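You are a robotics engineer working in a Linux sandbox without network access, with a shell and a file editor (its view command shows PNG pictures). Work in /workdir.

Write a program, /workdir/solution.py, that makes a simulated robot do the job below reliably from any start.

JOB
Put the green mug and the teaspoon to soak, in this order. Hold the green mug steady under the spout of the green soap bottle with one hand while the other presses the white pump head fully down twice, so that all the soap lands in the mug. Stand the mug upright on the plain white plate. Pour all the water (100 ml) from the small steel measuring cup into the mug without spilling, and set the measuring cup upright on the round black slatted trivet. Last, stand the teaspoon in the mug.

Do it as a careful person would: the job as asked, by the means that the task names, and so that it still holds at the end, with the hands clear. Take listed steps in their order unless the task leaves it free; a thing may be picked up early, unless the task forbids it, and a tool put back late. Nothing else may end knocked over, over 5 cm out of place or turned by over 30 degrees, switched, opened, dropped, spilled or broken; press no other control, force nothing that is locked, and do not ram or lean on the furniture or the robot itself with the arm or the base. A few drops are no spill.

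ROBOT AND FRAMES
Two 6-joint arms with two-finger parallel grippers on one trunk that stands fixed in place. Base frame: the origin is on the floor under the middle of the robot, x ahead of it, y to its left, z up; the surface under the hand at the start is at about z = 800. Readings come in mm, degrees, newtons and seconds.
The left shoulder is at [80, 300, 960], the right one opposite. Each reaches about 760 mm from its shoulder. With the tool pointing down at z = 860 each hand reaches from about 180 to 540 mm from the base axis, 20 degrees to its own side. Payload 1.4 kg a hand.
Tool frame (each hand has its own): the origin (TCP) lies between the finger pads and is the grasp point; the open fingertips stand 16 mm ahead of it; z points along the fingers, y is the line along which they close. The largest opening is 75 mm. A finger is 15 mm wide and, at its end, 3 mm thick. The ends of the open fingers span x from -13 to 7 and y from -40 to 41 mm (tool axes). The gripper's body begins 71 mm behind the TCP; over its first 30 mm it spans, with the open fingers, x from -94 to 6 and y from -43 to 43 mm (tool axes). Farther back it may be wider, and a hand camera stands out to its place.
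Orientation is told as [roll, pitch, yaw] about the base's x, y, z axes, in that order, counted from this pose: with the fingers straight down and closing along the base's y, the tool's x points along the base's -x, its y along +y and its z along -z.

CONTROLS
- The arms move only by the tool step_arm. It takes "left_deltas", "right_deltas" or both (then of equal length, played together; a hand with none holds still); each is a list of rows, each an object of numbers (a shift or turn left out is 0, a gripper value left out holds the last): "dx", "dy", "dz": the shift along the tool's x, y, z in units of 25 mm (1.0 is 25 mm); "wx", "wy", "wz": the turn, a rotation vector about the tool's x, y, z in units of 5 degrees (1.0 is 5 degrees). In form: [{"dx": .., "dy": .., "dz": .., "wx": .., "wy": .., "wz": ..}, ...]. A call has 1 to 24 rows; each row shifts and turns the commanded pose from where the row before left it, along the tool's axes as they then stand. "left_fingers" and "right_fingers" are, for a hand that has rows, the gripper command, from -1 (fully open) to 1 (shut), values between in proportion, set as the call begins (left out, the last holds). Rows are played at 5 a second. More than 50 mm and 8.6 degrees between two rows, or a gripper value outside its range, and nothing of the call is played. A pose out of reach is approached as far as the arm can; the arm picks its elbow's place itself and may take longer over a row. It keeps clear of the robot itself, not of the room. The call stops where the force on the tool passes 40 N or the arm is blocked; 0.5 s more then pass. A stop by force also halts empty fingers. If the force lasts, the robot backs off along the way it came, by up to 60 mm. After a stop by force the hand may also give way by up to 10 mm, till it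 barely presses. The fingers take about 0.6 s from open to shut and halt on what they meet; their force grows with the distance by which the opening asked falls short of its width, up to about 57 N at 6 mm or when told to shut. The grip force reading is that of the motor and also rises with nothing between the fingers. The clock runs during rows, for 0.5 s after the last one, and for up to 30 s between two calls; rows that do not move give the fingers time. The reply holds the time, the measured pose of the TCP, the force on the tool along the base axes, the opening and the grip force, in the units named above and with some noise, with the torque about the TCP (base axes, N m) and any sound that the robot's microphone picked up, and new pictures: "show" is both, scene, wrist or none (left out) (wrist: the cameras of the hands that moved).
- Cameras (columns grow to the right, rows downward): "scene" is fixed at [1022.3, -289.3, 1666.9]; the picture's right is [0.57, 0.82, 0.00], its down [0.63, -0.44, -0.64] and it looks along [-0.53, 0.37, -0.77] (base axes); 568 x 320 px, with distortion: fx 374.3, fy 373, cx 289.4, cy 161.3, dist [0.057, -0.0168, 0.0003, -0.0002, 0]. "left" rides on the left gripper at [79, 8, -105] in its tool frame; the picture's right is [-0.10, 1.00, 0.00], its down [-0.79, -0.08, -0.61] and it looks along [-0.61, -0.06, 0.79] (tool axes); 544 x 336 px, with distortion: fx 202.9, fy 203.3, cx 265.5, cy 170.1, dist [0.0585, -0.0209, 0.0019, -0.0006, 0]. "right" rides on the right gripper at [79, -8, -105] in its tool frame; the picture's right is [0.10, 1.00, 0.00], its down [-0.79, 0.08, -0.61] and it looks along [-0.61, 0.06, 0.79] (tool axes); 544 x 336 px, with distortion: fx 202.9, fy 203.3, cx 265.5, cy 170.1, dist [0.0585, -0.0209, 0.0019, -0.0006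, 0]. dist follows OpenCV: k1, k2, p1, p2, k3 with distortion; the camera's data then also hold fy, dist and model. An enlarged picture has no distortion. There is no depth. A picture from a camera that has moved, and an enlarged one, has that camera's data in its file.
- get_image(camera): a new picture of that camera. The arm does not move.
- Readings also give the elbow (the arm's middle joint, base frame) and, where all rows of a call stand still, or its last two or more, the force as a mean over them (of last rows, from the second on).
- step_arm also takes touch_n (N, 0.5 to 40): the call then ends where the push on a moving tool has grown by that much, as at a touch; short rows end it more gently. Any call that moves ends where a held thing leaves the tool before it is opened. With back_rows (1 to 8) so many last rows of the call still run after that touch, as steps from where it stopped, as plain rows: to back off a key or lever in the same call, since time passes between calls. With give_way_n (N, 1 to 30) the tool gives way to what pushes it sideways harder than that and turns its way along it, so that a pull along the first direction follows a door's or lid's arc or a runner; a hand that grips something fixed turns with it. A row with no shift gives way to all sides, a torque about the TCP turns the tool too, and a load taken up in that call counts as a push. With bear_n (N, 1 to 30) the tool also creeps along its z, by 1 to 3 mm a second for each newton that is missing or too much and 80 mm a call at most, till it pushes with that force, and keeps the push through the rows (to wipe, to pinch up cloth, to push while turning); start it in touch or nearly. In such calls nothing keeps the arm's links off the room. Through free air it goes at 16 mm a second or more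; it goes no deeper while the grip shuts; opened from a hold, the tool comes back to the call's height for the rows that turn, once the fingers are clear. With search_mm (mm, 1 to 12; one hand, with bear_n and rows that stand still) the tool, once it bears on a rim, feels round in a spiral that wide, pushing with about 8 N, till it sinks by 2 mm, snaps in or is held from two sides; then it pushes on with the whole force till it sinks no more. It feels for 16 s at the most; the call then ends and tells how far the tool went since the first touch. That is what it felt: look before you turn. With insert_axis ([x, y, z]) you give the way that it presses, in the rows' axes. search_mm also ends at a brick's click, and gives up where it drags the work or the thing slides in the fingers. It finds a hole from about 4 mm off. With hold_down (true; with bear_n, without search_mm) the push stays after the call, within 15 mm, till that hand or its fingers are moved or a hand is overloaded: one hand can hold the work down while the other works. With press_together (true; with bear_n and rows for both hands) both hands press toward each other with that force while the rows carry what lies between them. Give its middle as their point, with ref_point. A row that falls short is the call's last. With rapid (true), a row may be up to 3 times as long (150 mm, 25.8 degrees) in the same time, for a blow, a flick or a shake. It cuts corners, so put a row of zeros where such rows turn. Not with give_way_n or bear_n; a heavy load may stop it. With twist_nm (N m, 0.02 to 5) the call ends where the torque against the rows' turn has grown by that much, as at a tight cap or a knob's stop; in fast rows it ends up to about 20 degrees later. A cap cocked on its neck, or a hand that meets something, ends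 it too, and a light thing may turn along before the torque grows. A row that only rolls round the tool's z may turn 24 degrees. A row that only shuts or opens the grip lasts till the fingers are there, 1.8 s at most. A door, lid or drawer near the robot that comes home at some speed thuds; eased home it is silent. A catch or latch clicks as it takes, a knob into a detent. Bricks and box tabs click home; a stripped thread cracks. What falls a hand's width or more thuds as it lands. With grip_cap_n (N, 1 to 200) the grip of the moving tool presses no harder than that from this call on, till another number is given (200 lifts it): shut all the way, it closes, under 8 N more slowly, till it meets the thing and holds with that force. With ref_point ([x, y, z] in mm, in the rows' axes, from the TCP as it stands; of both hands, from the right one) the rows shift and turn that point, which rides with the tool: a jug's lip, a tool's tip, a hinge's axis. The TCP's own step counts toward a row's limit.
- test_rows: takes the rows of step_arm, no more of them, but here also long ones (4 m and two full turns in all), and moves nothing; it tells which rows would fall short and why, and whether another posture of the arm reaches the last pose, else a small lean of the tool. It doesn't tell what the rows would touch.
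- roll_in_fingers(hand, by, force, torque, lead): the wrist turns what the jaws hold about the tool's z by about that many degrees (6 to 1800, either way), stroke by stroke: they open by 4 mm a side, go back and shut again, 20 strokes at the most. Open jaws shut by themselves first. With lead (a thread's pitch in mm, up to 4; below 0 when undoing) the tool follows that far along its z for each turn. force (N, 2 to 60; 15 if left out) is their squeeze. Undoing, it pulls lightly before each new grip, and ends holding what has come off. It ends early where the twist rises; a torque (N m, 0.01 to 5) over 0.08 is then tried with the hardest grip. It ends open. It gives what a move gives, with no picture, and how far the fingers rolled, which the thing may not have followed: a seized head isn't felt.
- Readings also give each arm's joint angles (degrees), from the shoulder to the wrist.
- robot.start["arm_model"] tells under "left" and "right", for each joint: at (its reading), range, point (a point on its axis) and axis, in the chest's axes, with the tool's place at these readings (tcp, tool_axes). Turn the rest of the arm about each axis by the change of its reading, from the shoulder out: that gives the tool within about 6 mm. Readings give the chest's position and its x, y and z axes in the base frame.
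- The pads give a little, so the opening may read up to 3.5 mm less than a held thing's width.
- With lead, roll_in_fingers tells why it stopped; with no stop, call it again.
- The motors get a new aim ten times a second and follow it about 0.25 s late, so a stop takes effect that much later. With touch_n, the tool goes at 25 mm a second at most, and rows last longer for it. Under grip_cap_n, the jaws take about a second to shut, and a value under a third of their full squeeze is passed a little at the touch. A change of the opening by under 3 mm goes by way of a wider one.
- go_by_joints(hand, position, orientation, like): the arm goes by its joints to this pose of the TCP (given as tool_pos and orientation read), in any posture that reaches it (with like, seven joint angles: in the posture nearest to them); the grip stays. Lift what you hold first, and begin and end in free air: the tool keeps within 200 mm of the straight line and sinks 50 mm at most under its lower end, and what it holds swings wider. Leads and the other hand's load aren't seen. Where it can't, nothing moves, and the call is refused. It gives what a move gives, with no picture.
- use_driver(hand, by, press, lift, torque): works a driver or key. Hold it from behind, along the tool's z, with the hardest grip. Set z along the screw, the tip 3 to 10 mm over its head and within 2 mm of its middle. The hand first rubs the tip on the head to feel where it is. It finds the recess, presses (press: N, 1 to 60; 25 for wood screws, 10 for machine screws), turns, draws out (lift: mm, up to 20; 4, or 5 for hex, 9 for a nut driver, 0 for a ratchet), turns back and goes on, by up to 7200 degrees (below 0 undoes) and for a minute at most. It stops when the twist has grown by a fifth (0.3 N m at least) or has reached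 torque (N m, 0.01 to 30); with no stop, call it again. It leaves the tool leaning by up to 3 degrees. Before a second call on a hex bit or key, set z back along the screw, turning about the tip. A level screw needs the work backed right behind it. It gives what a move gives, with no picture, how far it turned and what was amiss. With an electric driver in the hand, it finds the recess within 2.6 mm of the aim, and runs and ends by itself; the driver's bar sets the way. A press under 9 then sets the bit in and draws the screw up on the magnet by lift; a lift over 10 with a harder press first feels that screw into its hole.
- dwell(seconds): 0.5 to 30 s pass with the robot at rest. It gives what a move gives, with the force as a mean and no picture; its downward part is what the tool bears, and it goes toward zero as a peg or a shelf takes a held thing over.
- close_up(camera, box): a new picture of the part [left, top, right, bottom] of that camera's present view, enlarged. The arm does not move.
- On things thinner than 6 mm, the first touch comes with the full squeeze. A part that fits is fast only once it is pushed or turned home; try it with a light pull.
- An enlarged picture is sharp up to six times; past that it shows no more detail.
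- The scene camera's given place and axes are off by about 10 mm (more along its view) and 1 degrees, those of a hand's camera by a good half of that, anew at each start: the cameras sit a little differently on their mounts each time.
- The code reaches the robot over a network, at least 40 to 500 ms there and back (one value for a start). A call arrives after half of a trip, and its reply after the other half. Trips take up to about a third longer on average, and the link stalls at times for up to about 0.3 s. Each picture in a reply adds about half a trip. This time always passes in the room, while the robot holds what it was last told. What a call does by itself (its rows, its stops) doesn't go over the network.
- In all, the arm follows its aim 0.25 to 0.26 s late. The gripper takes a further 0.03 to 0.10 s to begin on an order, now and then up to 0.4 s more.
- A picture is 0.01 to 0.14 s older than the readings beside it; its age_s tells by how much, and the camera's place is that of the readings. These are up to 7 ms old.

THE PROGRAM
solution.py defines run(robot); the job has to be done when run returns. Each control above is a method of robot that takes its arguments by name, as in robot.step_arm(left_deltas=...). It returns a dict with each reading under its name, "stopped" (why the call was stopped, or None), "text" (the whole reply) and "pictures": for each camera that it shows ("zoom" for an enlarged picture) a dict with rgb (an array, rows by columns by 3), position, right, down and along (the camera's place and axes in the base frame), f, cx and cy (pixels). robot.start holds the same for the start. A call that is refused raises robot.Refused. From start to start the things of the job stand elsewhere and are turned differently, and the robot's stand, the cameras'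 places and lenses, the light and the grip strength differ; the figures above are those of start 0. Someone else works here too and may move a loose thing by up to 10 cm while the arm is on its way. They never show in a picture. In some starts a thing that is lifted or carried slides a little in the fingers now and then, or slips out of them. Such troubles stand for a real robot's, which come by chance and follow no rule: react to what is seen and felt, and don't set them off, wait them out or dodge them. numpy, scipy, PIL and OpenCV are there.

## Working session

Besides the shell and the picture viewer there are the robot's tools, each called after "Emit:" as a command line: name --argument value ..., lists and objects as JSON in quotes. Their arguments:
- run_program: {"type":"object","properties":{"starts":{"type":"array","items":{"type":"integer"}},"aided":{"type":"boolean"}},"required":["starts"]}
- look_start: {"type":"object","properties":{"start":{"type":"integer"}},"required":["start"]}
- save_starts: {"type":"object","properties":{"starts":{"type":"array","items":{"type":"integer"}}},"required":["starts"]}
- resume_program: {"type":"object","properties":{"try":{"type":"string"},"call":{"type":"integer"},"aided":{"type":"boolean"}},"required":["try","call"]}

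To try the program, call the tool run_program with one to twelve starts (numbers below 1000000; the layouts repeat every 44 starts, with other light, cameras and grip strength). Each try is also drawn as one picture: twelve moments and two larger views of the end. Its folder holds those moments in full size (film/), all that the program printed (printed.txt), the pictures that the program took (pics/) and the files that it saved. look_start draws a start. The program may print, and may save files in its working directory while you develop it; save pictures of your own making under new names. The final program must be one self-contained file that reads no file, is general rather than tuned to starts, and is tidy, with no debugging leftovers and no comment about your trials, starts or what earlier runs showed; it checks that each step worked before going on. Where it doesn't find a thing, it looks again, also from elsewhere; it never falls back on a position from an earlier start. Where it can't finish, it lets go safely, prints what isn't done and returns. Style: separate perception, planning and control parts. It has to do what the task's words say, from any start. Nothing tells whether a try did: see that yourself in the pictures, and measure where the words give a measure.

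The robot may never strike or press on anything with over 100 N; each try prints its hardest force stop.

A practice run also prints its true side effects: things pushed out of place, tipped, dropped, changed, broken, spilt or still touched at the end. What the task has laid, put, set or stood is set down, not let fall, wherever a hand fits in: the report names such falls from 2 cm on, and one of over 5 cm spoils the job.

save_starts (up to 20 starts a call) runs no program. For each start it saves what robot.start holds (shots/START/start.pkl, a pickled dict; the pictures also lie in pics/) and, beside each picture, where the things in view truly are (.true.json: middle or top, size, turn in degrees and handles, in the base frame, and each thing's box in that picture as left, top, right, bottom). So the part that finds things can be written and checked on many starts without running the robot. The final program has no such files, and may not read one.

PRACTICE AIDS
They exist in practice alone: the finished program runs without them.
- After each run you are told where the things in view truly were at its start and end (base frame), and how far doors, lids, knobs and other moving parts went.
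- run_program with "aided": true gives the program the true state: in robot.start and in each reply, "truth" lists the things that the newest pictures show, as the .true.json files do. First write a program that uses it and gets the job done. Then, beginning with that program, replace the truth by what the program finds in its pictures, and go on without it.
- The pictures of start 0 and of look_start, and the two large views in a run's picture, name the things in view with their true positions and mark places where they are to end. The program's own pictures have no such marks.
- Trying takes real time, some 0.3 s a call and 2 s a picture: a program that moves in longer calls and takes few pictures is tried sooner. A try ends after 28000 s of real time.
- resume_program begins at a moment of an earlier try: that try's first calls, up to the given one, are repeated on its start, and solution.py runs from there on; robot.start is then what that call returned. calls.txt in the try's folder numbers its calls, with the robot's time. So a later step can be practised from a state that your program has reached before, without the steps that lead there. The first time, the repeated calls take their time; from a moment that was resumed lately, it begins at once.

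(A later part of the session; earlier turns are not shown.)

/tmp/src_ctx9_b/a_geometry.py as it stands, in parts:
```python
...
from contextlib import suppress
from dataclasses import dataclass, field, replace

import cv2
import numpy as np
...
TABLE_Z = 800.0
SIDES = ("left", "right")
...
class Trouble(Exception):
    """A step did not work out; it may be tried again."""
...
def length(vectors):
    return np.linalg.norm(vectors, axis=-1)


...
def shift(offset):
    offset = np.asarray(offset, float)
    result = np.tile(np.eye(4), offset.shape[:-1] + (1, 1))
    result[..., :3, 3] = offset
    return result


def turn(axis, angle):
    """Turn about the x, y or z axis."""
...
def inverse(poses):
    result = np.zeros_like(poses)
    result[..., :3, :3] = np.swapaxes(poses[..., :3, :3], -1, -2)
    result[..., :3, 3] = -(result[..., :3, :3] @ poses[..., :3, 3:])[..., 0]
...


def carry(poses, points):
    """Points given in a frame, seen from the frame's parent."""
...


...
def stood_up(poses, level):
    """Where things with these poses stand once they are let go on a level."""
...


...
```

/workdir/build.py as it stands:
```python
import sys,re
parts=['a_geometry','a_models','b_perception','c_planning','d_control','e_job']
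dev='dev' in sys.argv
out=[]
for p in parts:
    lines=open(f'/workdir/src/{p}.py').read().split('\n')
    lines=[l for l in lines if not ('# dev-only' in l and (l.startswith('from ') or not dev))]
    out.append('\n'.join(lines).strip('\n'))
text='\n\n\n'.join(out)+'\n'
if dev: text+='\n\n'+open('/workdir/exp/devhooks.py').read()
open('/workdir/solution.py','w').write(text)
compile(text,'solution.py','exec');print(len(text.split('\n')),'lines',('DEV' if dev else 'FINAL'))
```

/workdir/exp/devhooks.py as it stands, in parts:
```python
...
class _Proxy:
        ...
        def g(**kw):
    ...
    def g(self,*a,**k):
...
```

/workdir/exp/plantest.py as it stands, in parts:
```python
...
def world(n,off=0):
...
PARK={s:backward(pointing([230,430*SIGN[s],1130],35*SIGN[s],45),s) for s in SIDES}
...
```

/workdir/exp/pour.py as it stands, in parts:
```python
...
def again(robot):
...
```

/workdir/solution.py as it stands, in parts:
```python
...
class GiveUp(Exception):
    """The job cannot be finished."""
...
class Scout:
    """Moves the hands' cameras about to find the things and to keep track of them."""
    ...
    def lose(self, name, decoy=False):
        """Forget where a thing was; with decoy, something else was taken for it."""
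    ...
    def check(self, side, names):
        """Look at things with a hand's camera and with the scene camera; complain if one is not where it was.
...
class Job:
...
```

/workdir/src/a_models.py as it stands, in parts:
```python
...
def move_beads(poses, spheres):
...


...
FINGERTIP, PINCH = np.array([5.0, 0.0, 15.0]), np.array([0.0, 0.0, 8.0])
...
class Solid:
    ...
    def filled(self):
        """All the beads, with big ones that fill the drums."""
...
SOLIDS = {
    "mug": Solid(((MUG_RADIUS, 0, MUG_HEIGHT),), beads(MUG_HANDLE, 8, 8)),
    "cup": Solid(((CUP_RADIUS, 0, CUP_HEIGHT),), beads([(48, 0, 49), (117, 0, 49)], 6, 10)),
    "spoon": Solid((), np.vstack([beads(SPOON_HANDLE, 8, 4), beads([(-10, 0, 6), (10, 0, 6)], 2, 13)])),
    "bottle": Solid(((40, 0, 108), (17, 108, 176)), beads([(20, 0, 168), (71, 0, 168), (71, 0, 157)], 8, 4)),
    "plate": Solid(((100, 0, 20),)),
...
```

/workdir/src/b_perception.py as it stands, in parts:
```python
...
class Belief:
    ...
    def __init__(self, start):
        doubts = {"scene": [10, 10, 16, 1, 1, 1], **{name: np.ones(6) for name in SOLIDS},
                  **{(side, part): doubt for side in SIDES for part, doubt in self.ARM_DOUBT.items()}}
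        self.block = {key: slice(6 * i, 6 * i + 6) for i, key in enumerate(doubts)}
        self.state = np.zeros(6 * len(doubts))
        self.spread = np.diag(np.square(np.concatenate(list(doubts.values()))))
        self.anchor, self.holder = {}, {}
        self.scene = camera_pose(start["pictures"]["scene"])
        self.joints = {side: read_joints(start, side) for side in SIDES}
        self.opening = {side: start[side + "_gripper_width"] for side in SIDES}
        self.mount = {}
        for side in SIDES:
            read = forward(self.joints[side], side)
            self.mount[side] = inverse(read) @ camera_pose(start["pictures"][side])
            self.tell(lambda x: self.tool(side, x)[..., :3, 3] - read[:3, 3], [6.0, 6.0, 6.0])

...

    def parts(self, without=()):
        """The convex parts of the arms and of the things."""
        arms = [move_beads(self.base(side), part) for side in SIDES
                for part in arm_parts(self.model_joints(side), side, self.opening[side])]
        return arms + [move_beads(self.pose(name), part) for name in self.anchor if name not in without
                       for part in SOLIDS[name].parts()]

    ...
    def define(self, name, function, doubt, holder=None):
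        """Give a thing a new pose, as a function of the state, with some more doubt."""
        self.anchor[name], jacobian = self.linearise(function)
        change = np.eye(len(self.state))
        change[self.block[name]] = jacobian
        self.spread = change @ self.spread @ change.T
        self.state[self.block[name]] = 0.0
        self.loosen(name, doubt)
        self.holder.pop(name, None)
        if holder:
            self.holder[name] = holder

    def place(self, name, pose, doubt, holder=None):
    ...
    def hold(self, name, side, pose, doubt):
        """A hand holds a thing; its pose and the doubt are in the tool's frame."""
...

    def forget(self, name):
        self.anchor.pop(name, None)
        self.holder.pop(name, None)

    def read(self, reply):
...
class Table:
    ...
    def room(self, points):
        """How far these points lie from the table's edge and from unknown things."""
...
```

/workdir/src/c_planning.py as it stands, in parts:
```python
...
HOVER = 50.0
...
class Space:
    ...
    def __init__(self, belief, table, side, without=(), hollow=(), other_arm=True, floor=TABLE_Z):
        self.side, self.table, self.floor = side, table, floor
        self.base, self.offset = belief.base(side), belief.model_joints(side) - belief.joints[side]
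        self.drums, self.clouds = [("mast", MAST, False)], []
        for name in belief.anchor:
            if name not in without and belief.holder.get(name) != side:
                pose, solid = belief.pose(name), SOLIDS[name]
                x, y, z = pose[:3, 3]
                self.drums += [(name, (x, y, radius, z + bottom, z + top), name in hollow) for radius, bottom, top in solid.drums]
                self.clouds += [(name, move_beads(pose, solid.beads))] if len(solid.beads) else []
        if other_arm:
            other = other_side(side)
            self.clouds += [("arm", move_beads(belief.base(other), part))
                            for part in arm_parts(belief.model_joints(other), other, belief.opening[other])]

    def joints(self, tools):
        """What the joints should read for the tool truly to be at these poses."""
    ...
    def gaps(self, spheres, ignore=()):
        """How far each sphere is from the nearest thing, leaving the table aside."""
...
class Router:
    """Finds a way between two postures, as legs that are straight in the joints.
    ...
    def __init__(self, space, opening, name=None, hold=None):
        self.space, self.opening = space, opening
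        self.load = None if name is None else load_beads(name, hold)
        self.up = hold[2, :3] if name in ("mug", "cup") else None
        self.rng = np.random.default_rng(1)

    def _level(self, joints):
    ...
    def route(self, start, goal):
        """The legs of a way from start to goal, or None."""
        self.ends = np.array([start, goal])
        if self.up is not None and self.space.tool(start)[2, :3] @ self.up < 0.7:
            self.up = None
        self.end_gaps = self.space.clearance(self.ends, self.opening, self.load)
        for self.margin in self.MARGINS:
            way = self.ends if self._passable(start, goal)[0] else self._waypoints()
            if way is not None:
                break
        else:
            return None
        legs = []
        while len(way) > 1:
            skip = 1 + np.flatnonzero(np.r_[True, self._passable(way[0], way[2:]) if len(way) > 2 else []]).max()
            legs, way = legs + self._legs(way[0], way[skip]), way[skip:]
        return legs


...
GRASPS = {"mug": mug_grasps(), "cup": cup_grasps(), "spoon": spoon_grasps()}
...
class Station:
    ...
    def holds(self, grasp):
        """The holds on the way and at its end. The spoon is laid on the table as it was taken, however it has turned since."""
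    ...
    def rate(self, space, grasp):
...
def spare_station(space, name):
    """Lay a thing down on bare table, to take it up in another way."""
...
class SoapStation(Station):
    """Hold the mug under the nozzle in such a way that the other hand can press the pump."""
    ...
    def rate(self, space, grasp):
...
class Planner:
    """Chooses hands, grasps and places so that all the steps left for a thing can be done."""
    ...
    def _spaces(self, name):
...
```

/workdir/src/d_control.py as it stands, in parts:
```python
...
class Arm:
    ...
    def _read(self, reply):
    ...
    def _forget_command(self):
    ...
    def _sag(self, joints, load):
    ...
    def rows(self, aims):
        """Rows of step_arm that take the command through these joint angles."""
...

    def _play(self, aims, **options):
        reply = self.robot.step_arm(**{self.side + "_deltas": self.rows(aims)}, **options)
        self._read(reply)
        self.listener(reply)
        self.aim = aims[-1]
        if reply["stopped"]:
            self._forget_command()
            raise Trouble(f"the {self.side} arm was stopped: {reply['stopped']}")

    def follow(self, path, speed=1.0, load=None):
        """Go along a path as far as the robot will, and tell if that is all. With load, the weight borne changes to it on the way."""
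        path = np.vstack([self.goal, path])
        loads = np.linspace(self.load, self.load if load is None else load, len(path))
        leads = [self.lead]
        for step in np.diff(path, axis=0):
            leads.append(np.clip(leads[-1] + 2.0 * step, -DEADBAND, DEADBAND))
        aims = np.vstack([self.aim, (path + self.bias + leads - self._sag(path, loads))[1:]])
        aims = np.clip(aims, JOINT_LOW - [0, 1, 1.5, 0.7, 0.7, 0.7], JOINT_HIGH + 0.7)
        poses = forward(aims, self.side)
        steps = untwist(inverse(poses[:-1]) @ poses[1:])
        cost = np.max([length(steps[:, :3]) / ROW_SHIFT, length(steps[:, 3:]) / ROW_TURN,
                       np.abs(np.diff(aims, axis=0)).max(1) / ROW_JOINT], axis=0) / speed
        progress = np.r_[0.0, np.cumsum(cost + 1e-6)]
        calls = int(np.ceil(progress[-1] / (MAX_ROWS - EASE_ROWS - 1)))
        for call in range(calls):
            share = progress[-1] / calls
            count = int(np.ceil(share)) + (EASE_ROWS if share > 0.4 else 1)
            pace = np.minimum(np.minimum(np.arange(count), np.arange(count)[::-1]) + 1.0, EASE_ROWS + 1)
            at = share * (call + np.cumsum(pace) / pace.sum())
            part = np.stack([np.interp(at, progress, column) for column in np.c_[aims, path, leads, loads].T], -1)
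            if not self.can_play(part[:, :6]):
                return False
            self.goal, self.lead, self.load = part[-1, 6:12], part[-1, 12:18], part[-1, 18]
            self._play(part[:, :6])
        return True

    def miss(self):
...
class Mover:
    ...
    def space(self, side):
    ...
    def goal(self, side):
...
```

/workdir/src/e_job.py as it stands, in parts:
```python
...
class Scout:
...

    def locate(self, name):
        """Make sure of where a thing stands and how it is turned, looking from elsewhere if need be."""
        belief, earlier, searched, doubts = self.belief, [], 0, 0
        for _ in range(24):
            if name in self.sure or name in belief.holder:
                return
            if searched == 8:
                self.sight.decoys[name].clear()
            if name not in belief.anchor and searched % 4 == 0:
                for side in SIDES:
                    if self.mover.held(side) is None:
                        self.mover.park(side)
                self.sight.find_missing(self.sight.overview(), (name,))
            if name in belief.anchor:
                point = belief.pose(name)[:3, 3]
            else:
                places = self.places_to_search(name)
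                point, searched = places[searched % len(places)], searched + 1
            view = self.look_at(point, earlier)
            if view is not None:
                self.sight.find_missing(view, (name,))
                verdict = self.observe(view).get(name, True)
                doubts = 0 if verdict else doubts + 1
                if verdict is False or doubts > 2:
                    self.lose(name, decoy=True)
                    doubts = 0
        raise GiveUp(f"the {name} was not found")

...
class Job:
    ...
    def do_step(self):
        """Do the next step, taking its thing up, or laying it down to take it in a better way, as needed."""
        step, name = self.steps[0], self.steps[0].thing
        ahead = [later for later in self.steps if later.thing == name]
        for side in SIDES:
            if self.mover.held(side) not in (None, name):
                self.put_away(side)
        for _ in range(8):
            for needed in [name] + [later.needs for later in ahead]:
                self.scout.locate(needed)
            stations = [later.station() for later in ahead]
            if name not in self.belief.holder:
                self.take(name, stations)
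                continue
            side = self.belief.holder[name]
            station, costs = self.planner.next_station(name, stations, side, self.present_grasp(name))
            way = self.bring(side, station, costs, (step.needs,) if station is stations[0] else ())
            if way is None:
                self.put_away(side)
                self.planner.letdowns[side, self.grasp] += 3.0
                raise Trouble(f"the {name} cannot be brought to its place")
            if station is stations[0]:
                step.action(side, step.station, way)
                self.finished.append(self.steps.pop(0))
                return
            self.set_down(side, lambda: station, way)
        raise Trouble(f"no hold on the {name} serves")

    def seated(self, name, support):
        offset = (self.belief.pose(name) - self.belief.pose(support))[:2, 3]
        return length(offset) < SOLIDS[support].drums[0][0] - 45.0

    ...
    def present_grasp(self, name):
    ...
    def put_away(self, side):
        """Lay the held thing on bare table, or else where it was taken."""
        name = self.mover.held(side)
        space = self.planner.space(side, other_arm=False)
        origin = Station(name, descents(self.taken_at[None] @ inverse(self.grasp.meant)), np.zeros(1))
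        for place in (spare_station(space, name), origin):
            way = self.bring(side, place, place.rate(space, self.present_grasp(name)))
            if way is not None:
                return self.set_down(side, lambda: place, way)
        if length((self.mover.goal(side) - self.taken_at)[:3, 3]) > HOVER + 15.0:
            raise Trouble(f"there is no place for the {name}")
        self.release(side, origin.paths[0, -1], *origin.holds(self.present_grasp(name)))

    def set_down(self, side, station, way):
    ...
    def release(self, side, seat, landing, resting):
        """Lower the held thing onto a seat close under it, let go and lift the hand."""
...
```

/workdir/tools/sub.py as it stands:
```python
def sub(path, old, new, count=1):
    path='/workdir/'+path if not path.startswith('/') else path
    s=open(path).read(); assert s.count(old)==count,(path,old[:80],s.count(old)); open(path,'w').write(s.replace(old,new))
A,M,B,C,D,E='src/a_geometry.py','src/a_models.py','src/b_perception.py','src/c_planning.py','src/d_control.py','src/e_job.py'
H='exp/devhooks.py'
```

```bash
cd /workdir; grep -h "out of reach" runs/049_start211/log.txt | cut -c1-600; echo; grep -c "out of reach" runs/0[34]*/log.txt | grep -v ":0" | tr '\n' ' '; echo; grep -h "out of reach" runs/0{39,40,41,42,43,49}*/log.txt | sed -E 's/^.*F \[[^]]*\]//' | cut -c1-330 | head -20; grep -n "JOINT_LOW\|JOINT_HIGH\|STIFFNESS\|DEADBAND" src/a_geometry.py; sed -n '/^def backward/,/^def joint_sag/p' src/a_geometry.py
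```

```text
 754.1       step r 6 [360.2  81.2 907. ] w 44.5 F [-1.   0.4  0.3]  right hand out of reach, approached as far as the arm can: row 1 (row 1: the arm can't take that pose from this posture; short by 0.0 mm and 5.0 degrees)

runs/030_start54/log.txt:26 runs/039_start127/log.txt:8 runs/041_start123/log.txt:1 runs/044_start79/log.txt:1 runs/045_start79/log.txt:1 runs/049_start211/log.txt:1 
  right hand out of reach, approached as far as the arm can: row 4 (row 4: the arm would meet the robot's body; short by 2.0 mm and 3.0 degrees)
  right hand out of reach, approached as far as the arm can: row 4 (row 4: the arm would meet the robot's body; short by 4.0 mm and 3.0 degrees)
  right hand out of reach, approached as far as the arm can: row 1 (row 1: the arm would meet the robot's body; short by 4.0 mm and 1.0 degrees)
  right hand out of reach, approached as far as the arm can: row 2 (row 2: the arm would meet the robot's body; short by 3.0 mm and 0.0 degrees)
  right hand out of reach, approached as far as the arm can: row 2 (row 2: the arm would meet the robot's body; short by 5.0 mm and 1.0 degrees)
  right hand out of reach, approached as far as the arm can: row 1 (row 1: the arm would meet the robot's body; short by 6.0 mm and 1.0 degrees)
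  right hand out of reach, approached as far as the arm can: row 1 (row 1: the arm would meet the robot's body; short by 5.0 mm and 1.0 degrees)
  right hand out of reach, approached as far as the arm can: row 2 (row 2: the arm would meet the robot's body; short by 9.0 mm and 1.0 degrees)
  right hand out of reach, approached as far as the arm can: row 1 (row 1: the arm can't take that pose from this posture; short by 0.0 mm and 4.0 degrees)
  right hand out of reach, approached as far as the arm can: row 1 (row 1: the arm can't take that pose from this posture; short by 0.0 mm and 5.0 degrees)
140:JOINT_LOW = np.array([-130.0, -86.0, 16.0, -87.0, -87.0, -117.0])
141:JOINT_HIGH = np.array([130.0, 116.0, 173.0, 87.0, 87.0, 117.0])
142:STIFFNESS = np.array([80.0, 80.0, 80.0, 10.0, 10.0, 10.0])
143:DEADBAND = np.array([0.2, 0.55, 0.48, 0.4, 0.4, 0.35])
191:    room = np.minimum(joints - JOINT_LOW, JOINT_HIGH - joints).min(-1)
201:    return np.degrees(np.stack(torques, -1) / 1000.0 / STIFFNESS) * np.asarray(weight)[..., None]
def backward(poses, side):
    """Joint angles for tool poses; NaN where the wrist is out of reach."""
    wrist = carry(poses, -WRIST_TO_TCP) - arm_root(side)
    yaw = azimuth_of(wrist)
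    hand = turn("z", -yaw) @ poses @ FINGERS_DOWN
    pitch = np.arctan2(hand[..., 0, 2], hand[..., 2, 2])
    sideways = np.degrees(np.arcsin(np.clip(-hand[..., 1, 2], -1.0, 1.0)))
    roll = np.degrees(np.arctan2(hand[..., 1, 0], hand[..., 1, 1]))
    out = length(wrist[..., :2]) - SHOULDER_OFFSET + WRIST_LINK * np.sin(pitch)
    up = wrist[..., 2] + WRIST_LINK * np.cos(pitch)
    fore = length(FOREARM)
    cosine = (out ** 2 + up ** 2 - UPPER_ARM ** 2 - fore ** 2) / (2.0 * UPPER_ARM * fore)
    bend = np.arccos(np.where(np.abs(cosine) <= 1.0, cosine, np.nan))
    shoulder = np.degrees(np.arctan2(out, up) - np.arctan2(fore * np.sin(bend), UPPER_ARM + fore * np.cos(bend)))
    elbow = np.degrees(bend + np.arctan2(FOREARM[2], FOREARM[0]))
    return np.stack([yaw, shoulder, elbow, wrap(np.degrees(pitch) + 180.0 - shoulder - elbow), sideways, roll], -1)


def joint_room(joints):
    """Degrees left to the nearest joint limit; negative where there is no solution."""
    room = np.minimum(joints - JOINT_LOW, JOINT_HIGH - joints).min(-1)
    return np.where(np.isnan(room), -99.0, room)


def joint_sag(joints, side, point, weight):grep: runs/040*/log.txt: No such file or directory
grep: runs/042*/log.txt: No such file or directory
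grep: runs/043*/log.txt: No such file or directory
```

```bash
cd /workdir; for r in 041_start123 044_start79 045_start79; do echo == $r; grep -B7 -A5 "out of reach" runs/$r/log.txt | grep -v -E "MOVED|view" | sed -E 's/ +/ /g' | cut -c1-250; done; sed -n '/^def read_joints/,$p' src/a_geometry.py
```

```text
== 041_start123
 664.3 check right {'cup': True} | cup err[1 4 0] y0 tilt 6/9
 667.1 step r 6 [502. -8.4 879.1] w 16.1 F [-0.7 0.5 2.4] 
 667.1 settled right miss 0.5 W 0.7
 670.6 step r 14 [504. -3. 871.2] w 16.1 F [-0.2 -1. 4.2] 
 672.2 step r 4 [504.1 -3. 871.6] w 16.1 F [-1.4 -1.4 3.2] 
 673.8 step r 6 [505.2 -3.1 873.5] w 43.9 F [0.4 0.4 1.1] right hand out of reach, approached as far as the arm can: row 1 (row 1: the arm can't take that pose from this posture; short by 0.0 mm and 4.0 degrees)
 676.1 step r 8 [492.6 -13.3 904.5] w 43.9 F [-0.1 -0.5 -3.5] 
 677.2 route right 1 m26 gaps [24.6 60. ] to [-39. -33.7 100.5 68.2 2.9 2.9]
 682.5 step r 20 [ 215.6 -438.8 1103.1] w 43.9 F [3.7 1. 3.4] 
 682.5 route left 1 m26 gaps [60. 27.2] to [-45.4 40.6 77.4 31. 38.2 46. ]
== 044_start79
 359.9 step r 2 [ 742.1 -88.9 1013.1] w 0.0 F [ 0.7 -0.2 -3.4] 
 361.1 step r 2 [ 743.8 -90.7 1024. ] w 0.0 F [11.8 2.3 0. ] 
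 362.3 step r 2 [ 742.3 -88.1 1020.6] w 0.0 F [ 1.5 -0.3 -0.1] 
 362.3 settled right miss 4.2 W 0.2
 365.0 step r 9 [ 742.1 -87.9 1010.1] w 0.0 F [4.4 1. 1.8] 
 367.0 step r 6 [ 742. -87.7 1008.1] w 0.0 F [ 0. -0.3 2.7] 
 367.0 on_pump True [-1.1 2.3 0.9] tilt 81
 371.4 step r 22 [ 741.6 -87.3 1006.7] w 0.0 F [-14.9 -3.8 0.8] stopped in row 17 (right hand): the arm was blocked (hand on something outside); the commanded pose is now the measured one right hand out of reach, approached as far as the arm can: row
 371.4 TROUBLE the right arm was stopped: stopped in row 17 (right hand): the arm was blocked (hand on something outside); the commanded pose is now the measured one
 371.4 RECOVER 59
 373.4 step r 6 [ 742.7 -87.1 1010.7] w 20.0 F [-4.6 -1.1 1.7] 
 375.8 step r 7 [ 739.5 -86.6 1024.4] w 20.0 F [-16.1 -2.7 -1.5] 
 375.8 route right 1 m26 gaps [32.7 60. ] to [-39. -33.7 100.5 68.2 2.9 2.9]
== 045_start79
 146.0 step r 2 [364.6 76.2 910. ] w 13.7 F [ 1.3 -1. -3.7] 
 147.2 step r 2 [367.4 77.8 913.6] w 13.7 F [-2. -0.3 -5.6] 
 147.2 settled right miss 1.4 W 2.8
 150.8 step r 14 [364.8 76.7 904.7] w 13.7 F [-1.3 -2.1 0.4] 
 154.4 step r 14 [357.1 76.3 897.1] w 13.7 F [-0.2 -0.6 4.2] 
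 156.0 step r 4 [357.7 75.8 896.8] w 13.7 F [-2.3 -2. 2.8] 
 157.9 step r 6 [358.6 75.5 898. ] w 43.7 F [ 1.1 -0.1 -0.3] right hand out of reach, approached as far as the arm can: row 1 (row 1: the arm can't take that pose from this posture; short by 0.0 mm and 3.0 degrees)
 160.3 step r 8 [355.1 67.3 938.7] w 43.7 F [ 2.7 3.2 -3.5] 
 161.4 route right 2 m26 gaps [22.6 59.7] to [-39. -33.7 100.5 68.2 2.9 2.9]
 166.4 step r 5 [378.1 30. 976.7] w 43.7 F [-1.9 -3.7 -0.9] 
 171.2 step r 20 [ 222.8 -436.9 1104.2] w 43.7 F [ 1.7 -0.2 -1.1] 
def read_joints(reply, side):
    rotation = Rotation.from_euler("xyz", reply[side + "_orientation"], degrees=True)
    tool = twist(np.r_[reply[side + "_tool_pos"], np.degrees(rotation.as_rotvec())]) @ FINGERS_DOWN
    joints = backward(tool, side)
    if np.isnan(joints).any() or joints[2] < 30.0:
        a, sign = reply[side + "_joint angles"], SIGN[side]
        joints = np.array([-sign * a[0], a[1], a[3], a[4], sign * (a[5] - 90.0), sign * a[6]])
    return joints
```

```bash
cd /workdir; python3 - <<'E'
import glob,re,collections
import numpy as np
R=collections.defaultdict(list)
for f in glob.glob('runs/0[34][5-9_0-9]*/log.txt'):
    if not re.search(r'runs/0(3[5-9]|41|49)_',f): continue
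    L=open(f).read().split('\n');n=collections.Counter();want=None
    for l in L:
        m=re.search(r'PICK (\w+) (\w+)',l)
        if m: want=m.group(2);n[want]+=1;nm=m.group(1)
        m=re.search(r'settled (\w+) miss ([\d.]+) W ([-\d.]+)',l)
        if m and want==m.group(1):
            R[min(n[want],4)].append((float(m.group(3)),f[5:-8],l[:7],nm));want=None
for k in sorted(R):
    w=np.array([r[0] for r in R[k]]);print(k,len(w),np.percentile(w,[0,5,25,50,75,95,100]).round(2),sorted(R[k],key=lambda r:-abs(r[0]))[:4])
E
```

```text
1 127 [-0.7 -0.4 -0.1  0.1  0.3  0.7  0.9] [(0.9, '038_start109', ' 442.4 ', 'spoon'), (0.9, '039_start109', ' 136.5 ', 'mug'), (0.8, '041_start127', ' 154.2 ', 'mug'), (0.8, '041_start131', ' 126.5 ', 'mug')]
2 92 [-1.   -0.34 -0.1   0.1   0.2   0.79  1.8 ] [(1.8, '037_start112', ' 388.6 ', 'spoon'), (1.2, '038_start119', ' 387.4 ', 'spoon'), (1.1, '036_start107', ' 264.8 ', 'cup'), (-1.0, '039_start130', ' 553.9 ', 'spoon')]
3 77 [-1.3  -0.72 -0.2   0.    0.3   0.92  1.4 ] [(1.4, '038_start115', ' 609.8 ', 'spoon'), (-1.3, '041_start137', ' 475.0 ', 'mug'), (1.1, '038_start116', ' 686.2 ', 'spoon'), (1.0, '036_start98', ' 498.4 ', 'spoon')]
4 74 [-5.4  -1.57 -0.28 -0.    0.4   0.9   1.1 ] [(-5.4, '049_start211', ' 772.1 ', 'mug'), (-5.2, '041_start123', ' 834.8 ', 'spoon'), (-5.0, '049_start211', ' 851.0 ', 'mug'), (-1.7, '036_start36', ' 420.0 ', 'spoon')]
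```

```bash
cd /workdir; ls runs/048_start211/pics/*.png | tail -42 | xargs -n1 basename | tr '\n' ' '; echo; tail -150 runs/048_start211/calls.txt | awk '{print $1,$2,$4}' | grep -v test_rows | tr '\n' ';' | cut -c1-2500
```

```text
499_zoom.png 507_right.png 508_zoom.png 517_right.png 518_zoom.png 525_right.png 526_zoom.png 530_right.png 531_zoom.png 537_right.png 538_zoom.png 546_right.png 547_zoom.png 563_right.png 567_right.png 568_zoom.png 576_right.png 577_zoom.png 585_right.png 586_zoom.png 602_right.png 603_zoom.png 609_right.png 610_zoom.png 614_right.png 615_zoom.png 616_zoom.png 617_zoom.png 618_zoom.png 619_zoom.png 620_zoom.png 621_zoom.png 622_zoom.png 623_zoom.png 624_zoom.png 631_left.png 635_left.png 645_right.png 646_zoom.png 654_right.png 656_zoom.png 673_right.png 
479 630.5 step_arm;480 631.8 dwell;481 632.1 get_image;482 632.8 close_up;484 635.7 step_arm;485 637.0 dwell;486 637.2 get_image;487 637.9 close_up;489 641.7 step_arm;491 646.8 step_arm;492 648.1 dwell;493 648.4 get_image;494 649.0 close_up;496 651.4 step_arm;498 653.4 step_arm;500 655.3 step_arm;501 656.6 dwell;502 656.8 get_image;503 657.5 close_up;505 660.1 step_arm;507 661.5 step_arm;509 663.0 step_arm;511 667.4 step_arm;513 669.3 step_arm;514 671.5 step_arm;516 674.3 step_arm;517 675.6 dwell;518 675.9 get_image;520 678.7 step_arm;521 680.0 dwell;522 680.3 get_image;523 681.0 close_up;525 683.4 step_arm;527 684.8 step_arm;529 686.3 step_arm;530 687.6 dwell;531 687.8 get_image;532 688.4 close_up;534 691.4 step_arm;536 693.2 step_arm;538 694.7 step_arm;539 696.0 dwell;540 696.3 get_image;541 696.9 close_up;543 698.7 step_arm;545 700.5 step_arm;547 702.4 step_arm;549 704.3 step_arm;550 706.5 step_arm;552 708.7 step_arm;554 711.6 step_arm;555 712.9 dwell;556 713.1 get_image;557 713.8 close_up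;559 719.3 step_arm;561 722.0 step_arm;562 723.2 dwell;563 723.5 get_image;564 724.3 close_up;566 727.8 step_arm;567 729.1 dwell;568 729.4 get_image;569 731.5 close_up;570 732.4 close_up;571 732.8 close_up;572 733.2 close_up;573 733.6 close_up;574 734.0 close_up;575 734.5 close_up;576 734.9 close_up;577 735.3 close_up;578 735.7 close_up;580 741.7 step_arm;582 745.8 step_arm;583 747.0 dwell;584 747.3 get_image;586 752.4 step_arm;587 753.7 dwell;588 754.0 get_image;590 758.7 step_arm;592 762.7 step_arm;594 765.6 step_arm;596 770.7 step_arm;597 772.0 dwell;598 772.2 get_image;599 773.0 close_up;601 775.4 step_arm;603 777.6 step_arm;605 779.5 step_arm;606 780.7 dwell;607 781.0 get_image;608 781.7 close_up;610 784.5 step_arm;612 786.4 step_arm;614 788.2 step_arm;616 789.8 step_arm;618 793.4 step_arm;620 795.3 step_arm;621 797.5 step_arm;623 800.4 step_arm;624 801.6 dwell;625 801.9 get_image;627 807.2 step_arm;
```

```bash
cd /workdir; mkdir -p view; P=runs/048_start211/pics; python3 tools/grid.py view/g211.png 4 0.6 $P/585_right.png $P/602_right.png $P/603_zoom.png $P/609_right.png $P/610_zoom.png $P/614_right.png $P/631_left.png $P/635_left.png $P/645_right.png $P/646_zoom.png $P/654_right.png $P/673_right.png; python3 -c "
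from PIL import Image; print(Image.open('view/g211.png').size)"
```

```text
(1364, 606)
```

View /workdir/view/g211.png

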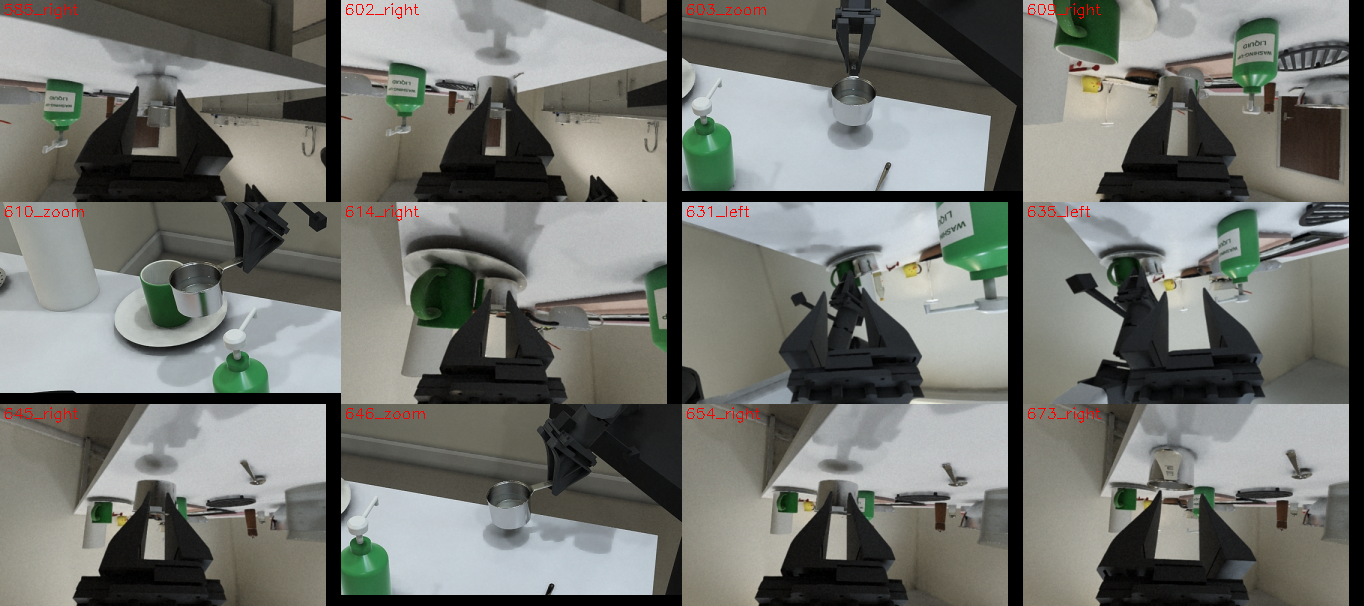

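```bash
cd /workdir; P=runs/048_start204/pics; ls $P/*.png | tail -12 | xargs -n1 basename | tr '\n' ' '; python3 tools/grid.py view/g204.png 3 0.8 $(ls $P/*.png | tail -6); tail -32 runs/048_start204/calls.txt | awk '{print $1,$2,$4}' | tr '\n' ';'
```

```text
098_right.png 099_zoom.png 104_right.png 105_zoom.png 109_right.png 110_zoom.png 123_right.png 124_zoom.png 129_right.png 130_zoom.png 134_right.png 135_zoom.png 88 94.6 test_rows;89 96.0 step_arm;90 97.1 dwell;91 97.1 get_image;92 97.4 close_up;93 97.7 test_rows;94 99.7 step_arm;95 100.7 dwell;96 100.8 get_image;97 101.1 close_up;98 101.4 test_rows;99 102.3 step_arm;100 102.4 test_rows;101 103.5 step_arm;102 105.6 step_arm;103 105.7 test_rows;104 108.0 step_arm;105 108.0 test_rows;106 110.2 step_arm;107 111.2 dwell;108 111.3 get_image;109 111.6 close_up;110 112.2 test_rows;111 113.7 step_arm;112 114.8 dwell;113 114.8 get_image;114 115.2 close_up;115 115.7 test_rows;116 118.4 step_arm;117 119.5 dwell;118 119.5 get_image;119 119.9 close_up;
```

View /workdir/view/g204.png

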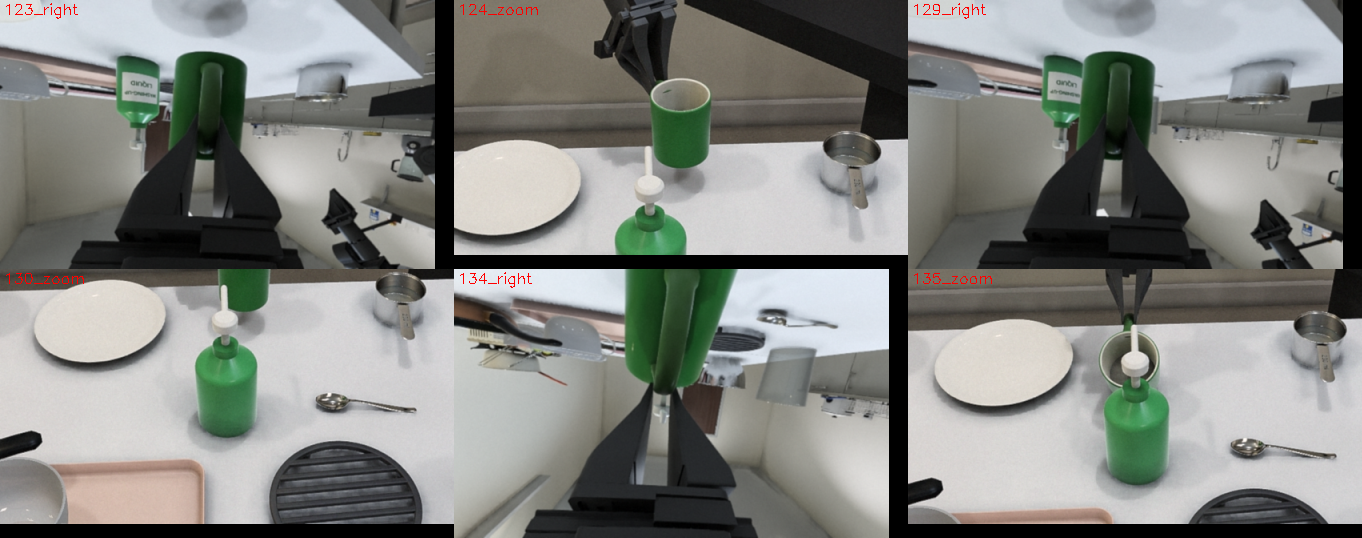

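```bash
cd /workdir; ls runs/049_start204/belief*; cat exp/t55.py; sed -n 1,40p exp/plantest.py; grep -n "def stood_up" -A10 src/a_geometry.py; grep -n "PICK\|BROUGHT" runs/049_start204/log.txt | head -4
```

```text
runs/049_start204/belief103.pkl
runs/049_start204/belief120.pkl
runs/049_start204/belief54.pkl
from replay import *
B,T,P=load('033_start49',9)
name='mug';spaces=P._spaces(name);pose=B.pose(name)
for side in SIDES:
    print(side,[(i,round(float(c),1)) for i,g in enumerate(GRASPS[name]) for c in [spaces[side].strain(descents(g.approaches(pose)),g.opening).min()] if np.isfinite(c)])
S=SoapStation(P);print({s:len(S.presses[s]) for s in SIDES})
for side in SIDES:
    print(side,'soap',[(i,round(float(c),1)) for i,g in enumerate(GRASPS[name]) for c in [S.rate(spaces[side],g).min()] if np.isfinite(c)])
sp=spare_station(B,spaces['left'],name);print(len(sp.paths),np.unique(sp.paths[:,-1,:2,3].round(),axis=0))
for side in SIDES:
    print(side,'spare',[(i,int(np.isfinite(sp.rate(spaces[side],g)).sum())) for i,g in enumerate(GRASPS[name][:8])])
st=seat_station(B,'mug','plate')
for side in SIDES:
    print(side,'plate',[(i,round(float(c),1)) for i,g in enumerate(GRASPS[name]) for c in [st.rate(spaces[side],g).min()] if np.isfinite(c)][:10])
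from ptest import *
from c_planning import *
import pickle
def world(n,off=0):
    st=pickle.load(open(f'/workdir/shots/{n}/start.pkl','rb'));B=Belief(st);T=TP(truth(n));tb=Table()
    for k in T: B.place(k,T[k],np.ones(6))
    loc=carry(inverse(T['bottle']@turn('z',180)),np.c_[tb.GRID.reshape(-1,2),np.full(tb.inside.size,800)]).reshape(tb.inside.shape+(3,))
    hull=(loc[...,0]>-330)&(loc[...,1]<400);cl=(loc[...,0]>85)&(loc[...,1]<-30)|(loc[...,1]<-640)&hull
    tb.inside=hull&tb.IN_REACH;tb._clutter=tb._distance(cl);tb._room=tb._distance(cl|~hull)
    for s in SIDES: B.state[B.block[s,'offset']][3]=off;B.state[B.block[s,'base']][0]=off*4
    return B,tb,T
PARK={s:backward(pointing([230,430*SIGN[s],1130],35*SIGN[s],45),s) for s in SIDES}
def sim(n,off=0,routes=True):
    B,tb,T=world(n,off);P=Planner(B,tb);out=[];t0=time.time()
    for s in SIDES:
        w=way_up(P.space(s),B.joints[s],20,1090);out.append('X' if w is None else str(len(w)));B.joints[s]=PARK[s].copy()
    def go(s,tool,op,name=None,hold=None):
        sp=P.space(s);q=sp.joints(tool)
        r=Router(sp,op,name,hold).route(B.joints[s],q) if routes else [0]
        if r is not None: B.joints[s]=q
        return r
    steps={'mug':[lambda:SoapStation(P),lambda:seat_station(B,'mug','plate')],'cup':[lambda:PourStation(B),lambda:seat_station(B,'cup','trivet')],'spoon':[lambda:spoon_station(B)]}
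    for name,mk in steps.items():
        out.append('| '+name);mk=list(mk);it=0
        while mk and it<12:
            it+=1;sts=[f() for f in mk]
            if name not in B.holder:
                o=P.picks(name,sts)
                if not o: out.append('NOPICK!!');break
                s,g,tool=o[0];r=go(s,raised(tool,HOVER),g.opening);w=untwist(inverse(B.pose(name))@tool@inverse(g.meant));out.append('%s%d%s(%.1f)/%s'%(s[0].upper(),GRASPS[name].index(g),'<%d,%d>'%(abs(w[3]),abs(w[5])) if name=='spoon' else '',P.totals[0],len(r) if r else '!!'))
                B.joints[s]=P.space(s).joints(raised(tool,HOVER));B.define(name,lambda x:np.tile(inverse(g.hold),(len(x),1,1)),np.ones(6),s);continue
            st,c=P.next_station(name,sts,s,g)
            if not np.isfinite(c.min()): out.append('NOWAY!!');B.forget(name);break
            i=c.argmin();r=go(s,st.paths[i,0]@st.holds(g)[0],g.widths[1],name,g.hold);out.append('%s(%.1f)/%s'%('do' if st is sts[0] else 'lay',c.min(),len(r) if r else '!!'))
            B.joints[s]=P.space(s).joints(st.paths[i,0]@g.hold)
            if st is sts[0]: mk.pop(0)
            if st.lets_go:
                B.place(name,st.paths[i,-1],np.ones(6))
                if name!='spoon' and not go(s,P.space(s).tool(PARK[s]),20): out.append('park!!')
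                B.joints[s]=PARK[s].copy()
122:def stood_up(poses, level):
123-    """Where things with these poses stand once they are let go on a level."""
124-    return standing(poses[..., 0, 3], poses[..., 1, 3], yaw_of(poses), level)
125-
126-
127-def between(first, last, count):
128-    """Evenly spaced poses on the straight way from one pose to another."""
129-    return first @ twist(np.linspace(0.0, 1.0, count)[:, None] * untwist(inverse(first) @ last))
130-
131-
132-# ---- The arm. Joints: base yaw, shoulder, elbow, wrist pitch, wrist side, roll. ----
70: 101.5 PICK mug right 2 [3.5 5.8 5.9] [ 0. -0. -0.]
104: 135.3 BROUGHT mug SoapStation () 0 3.5
173: 222.4 BROUGHT mug Station ('plate',) 12 0.0
200: 256.5 PICK cup left 9 [8.8 8.8 9. ] [-0. -0. -0.]
```

```bash
cd /workdir/exp; cat > sagtest.py <<'E'
from plantest import *
import sys
for n,side,gi in ((28,'right',2),(0,'right',1),(4,'right',2),(24,'left',1)):
  for sag in (0,20,30,40,50,60):
    B,tb,T=world(n);P=Planner(B,tb);g=GRASPS['mug'][gi]
    for s in SIDES: B.joints[s]=PARK[s].copy()
    B.define('mug',lambda x:np.tile(inverse(g.hold),(len(x),1,1)),np.ones(6),side)
    S=SoapStation(P);c=S.rate(P._spaces('mug')[side],g)
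    if not np.isfinite(c.min()): print(n,'no soap way');break
    tool=S.paths[c.argmin(),0]@g.hold;B.joints[side]=P.space(side).joints(tool)
    best=None
    for sg in (sag,-sag):
        h=g.meant@shift(PINCH)@turn('y',sg)@shift(-PINCH);z=carry(tool@inverse(h),[0,0,45.])[2]
        if best is None or z<best[0]: best=(z,h)
    g2=replace(g,hold=best[1]);B.define('mug',lambda x:np.tile(inverse(g2.hold),(len(x),1,1)),np.ones(6),side)
    sp=P.space(side,other_arm=False);st=spare_station(sp,'mug');c=st.rate(sp,g2);out=[]
    for way in np.argsort(c)[:6]:
        if np.isfinite(c[way]):
            s2=P.space(side,hollow=('mug',));R=Router(s2,13,'mug',g2.hold);r=R.route(B.joints[side],s2.joints(st.paths[way,0]@st.holds(g2)[0]));out.append(None if r is None else len(r))
            if r: break
    print(n,'sag %d'%g2.sag(),'com z %d'%best[0],'finite',np.isfinite(c).sum(),out,R.end_gaps if out else '')
E
grep -n "__main__\|^for\|^if" plantest.py; PYTHONPATH=../src:$PYTHONPATH timeout 550 python3 sagtest.py
```

```text
42:if __name__=='__main__':
28 sag 0 com z 874 finite 36 [1] [23. 50.]
28 sag -20 com z 855 finite 31 [2] [-0.1 50. ]
28 sag -29 com z 847 finite 35 [2] [-10.6  50. ]
28 sag -39 com z 841 finite 34 [None, None, None, None, None, None] [-17.9  50. ]
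28 sag -49 com z 836 finite 33 [1] [-21.9  50. ]
28 sag -60 com z 833 finite 33 [1] [-22.4  50. ]
0 sag 0 com z 874 finite 44 [1] [23. 50.]
0 sag -20 com z 855 finite 43 [1] [-0.5 50. ]
0 sag -29 com z 847 finite 42 [1] [-11.3  50. ]
0 sag -40 com z 840 finite 40 [2] [-19.  50.]
0 sag -50 com z 835 finite 41 [1] [-23.3  50. ]
0 sag -60 com z 832 finite 38 [1] [-24.1  50. ]
4 sag 0 com z 874 finite 27 [2] [23.  18.1]
4 sag -20 com z 855 finite 16 [2] [-0.1 22.2]
4 sag -29 com z 847 finite 26 [2] [-10.6  19.5]
4 sag -39 com z 841 finite 26 [2] [-17.9  17.3]
4 sag -49 com z 836 finite 27 [2] [-21.9  15.7]
4 sag -60 com z 833 finite 27 [2] [-22.4  12.6]
24 sag 0 com z 874 finite 46 [1] [23. 50.]
24 sag -20 com z 855 finite 42 [1] [-0.5 50. ]
24 sag -29 com z 847 finite 43 [2] [-11.3  50. ]
24 sag -40 com z 840 finite 42 [2] [-19.  50.]
24 sag -50 com z 835 finite 42 [1] [-23.3  50. ]
24 sag -60 com z 832 finite 41 [1] [-24.1  50. ]
```

```bash
cd /workdir; PYTHONPATH=tools:$PYTHONPATH python3 - <<'E'
from sub import *
# A: command resync
sub(D,'''    def _play(self, aims, **options):
        reply = self.robot.step_arm(**{self.side + "_deltas": self.rows(aims)}, **options)
        self._read(reply)
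        self.listener(reply)
        self.aim = aims[-1]
        if reply["stopped"]:
            self._forget_command()
            raise Trouble(f"the {self.side} arm was stopped: {reply['stopped']}")
''','''    def _play(self, aims, **options):
        """Play one call, and tell if the command went where it was told; if not, take it from the readings."""
        reply = self.robot.step_arm(**{self.side + "_deltas": self.rows(aims)}, **options)
        self._read(reply)
        self.listener(reply)
        if reply["stopped"]:
            self._forget_command()
            raise Trouble(f"the {self.side} arm was stopped: {reply['stopped']}")
        if "out of reach" in reply["text"]:
            self._forget_command()
            self.aim -= self._sag(self.joints, self.load)
            return False
        self.aim = aims[-1]
        return True
''')
sub(D,'''            self._play(part[:, :6])
        return True
''','''            if not self._play(part[:, :6]):
                return False
        return True
''')
# B: router
sub(A,'from dataclasses import dataclass, field, replace\n','from dataclasses import dataclass, field, replace\nfrom itertools import product\n')
sub(C,'''        self.up = hold[2, :3] if name in ("mug", "cup") else None
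        self.rng = np.random.default_rng(1)
''','''        self.vessel_axis = hold[2, :3] if name in ("mug", "cup") else None
        self.rng = np.random.default_rng(1)

    def _uprights(self, start):
        """What to keep pointing up, in the tool's axes. A vessel that is askew may stay so; one that is tipped is left free."""
        present = self.space.tool(start)[2, :3]
        if self.vessel_axis is None or present @ self.vessel_axis < 0.7:
            return [None]
        return [self.vessel_axis] if present @ self.vessel_axis > 0.97 else [self.vessel_axis, present]
''')
sub(C,'''        if self.up is not None and self.space.tool(start)[2, :3] @ self.up < 0.7:
            self.up = None
''','')
sub(C,'        for self.margin in self.MARGINS:\n','        for self.up, self.margin in product(self._uprights(start), self.MARGINS):\n')
sub(E,'''        """Lay the held thing on bare table, or else where it was taken."""''','''        """Lay the held thing on a spare place, or else where it was taken, or else right under the hand."""''')
sub(E,'''        if length((self.mover.goal(side) - self.taken_at)[:3, 3]) > HOVER + 15.0:
            raise Trouble(f"there is no place for the {name}")
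        self.release(side, origin.paths[0, -1], *origin.holds(self.present_grasp(name)))
''','''        seat, (landing, resting) = origin.paths[0, -1], origin.holds(self.present_grasp(name))
        if length((self.mover.goal(side) - self.taken_at)[:3, 3]) > HOVER + 15.0:
            seat = stood_up(self.mover.goal(side) @ inverse(landing), TABLE_Z)
            body = move_beads(seat, SOLIDS[name].filled())
            if space.gaps(body).min() < 3.0 or space.table.room(body).min() < 10.0:
                raise Trouble(f"there is no place for the {name}")
        self.release(side, seat, landing, resting)
''')
# C: search with free hands, lost things stay obstacles
sub(E,'''                self.scout.locate(needed)
''','''                self.locate(needed)
''')
sub(E,'''    def seated(self, name, support):''','''    def locate(self, name):
        """Make sure of a thing. If it is not found, free the hands, which may hide it, and search again."""
        try:
            self.scout.locate(name)
        except GiveUp:
            if not self.belief.holder:
                raise
            self.put_away(self.side)
            self.sight.decoys[name].clear()
            self.scout.locate(name)

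    def seated(self, name, support):''')
sub(B,'        self.anchor, self.holder = {}, {}\n','        self.anchor, self.holder, self.last_stood = {}, {}, {}\n')
sub(B,'''    def forget(self, name):
''','''    def forget(self, name):
        if name not in self.holder:
            self.last_stood[name] = self.pose(name)
''')
sub(B,'''    def parts(self, without=()):''','''    def obstacles(self):
        """The poses of the things; one that is lost may still be where it last stood."""
        return self.last_stood | {name: self.pose(name) for name in self.anchor}

    def parts(self, without=()):''')
sub(B,'''        self.holder.pop(name, None)
        if holder:
''','''        self.holder.pop(name, None)
        self.last_stood.pop(name, None)
        if holder:
''')
sub(C,'''        for name in belief.anchor:
            if name not in without and belief.holder.get(name) != side:
                pose, solid = belief.pose(name), SOLIDS[name]
''','''        for name, pose in belief.obstacles().items():
            if name not in without and belief.holder.get(name) != side:
                solid = SOLIDS[name]
''')
E
grep -n "forget(" src/*.py; cd exp; sed -i 's/for n,side,gi in .*/for n,side,gi in ((28,"right",2),):/' sagtest.py; PYTHONPATH=../src:$PYTHONPATH timeout 550 python3 sagtest.py
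```

```text
src/b_perception.py:392:    def forget(self, name):
src/e_job.py:99:        self.belief.forget(name)
28 sag 0 com z 874 finite 36 [1] [23. 50.]
28 sag -20 com z 855 finite 31 [2] [-0.1 50. ]
28 sag -29 com z 847 finite 35 [2] [-10.6  50. ]
28 sag -39 com z 841 finite 34 [1] [-17.9  50. ]
28 sag -49 com z 836 finite 33 [1] [-21.9  50. ]
28 sag -60 com z 833 finite 33 [1] [-22.4  50. ]
```

```bash
cd /workdir; python3 build.py dev; cat > exp/recovertest.py <<'E'

_once=set()
_hun=Job.hold_under_nozzle
def _h(self,side,station,way):
    if 'a' not in _once:
        _once.add('a');self.scout.check(side,('mug','bottle'));b=Job.bring;Job.bring=lambda *a,**k:None
        try: self.put_away(side)
        finally: Job.bring=b
        raise Trouble('test: put down on the spot')
    _hun(self,side,station,way)
Job.hold_under_nozzle=_h
_pour=Job.pour
def _pr(self,side,station,way):
    if 'b' not in _once:
        _once.add('b');self.scout.lose('mug');l=Scout.locate
        def fail(s,name):
            if name=='mug': Scout.locate=l;raise GiveUp('test')
            l(s,name)
        Scout.locate=fail
        raise Trouble('test: mug lost')
    _pour(self,side,station,way)
Job.pour=_pr
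E
cat exp/recovertest.py >> solution.py
```

```text
2512 lines DEV
```

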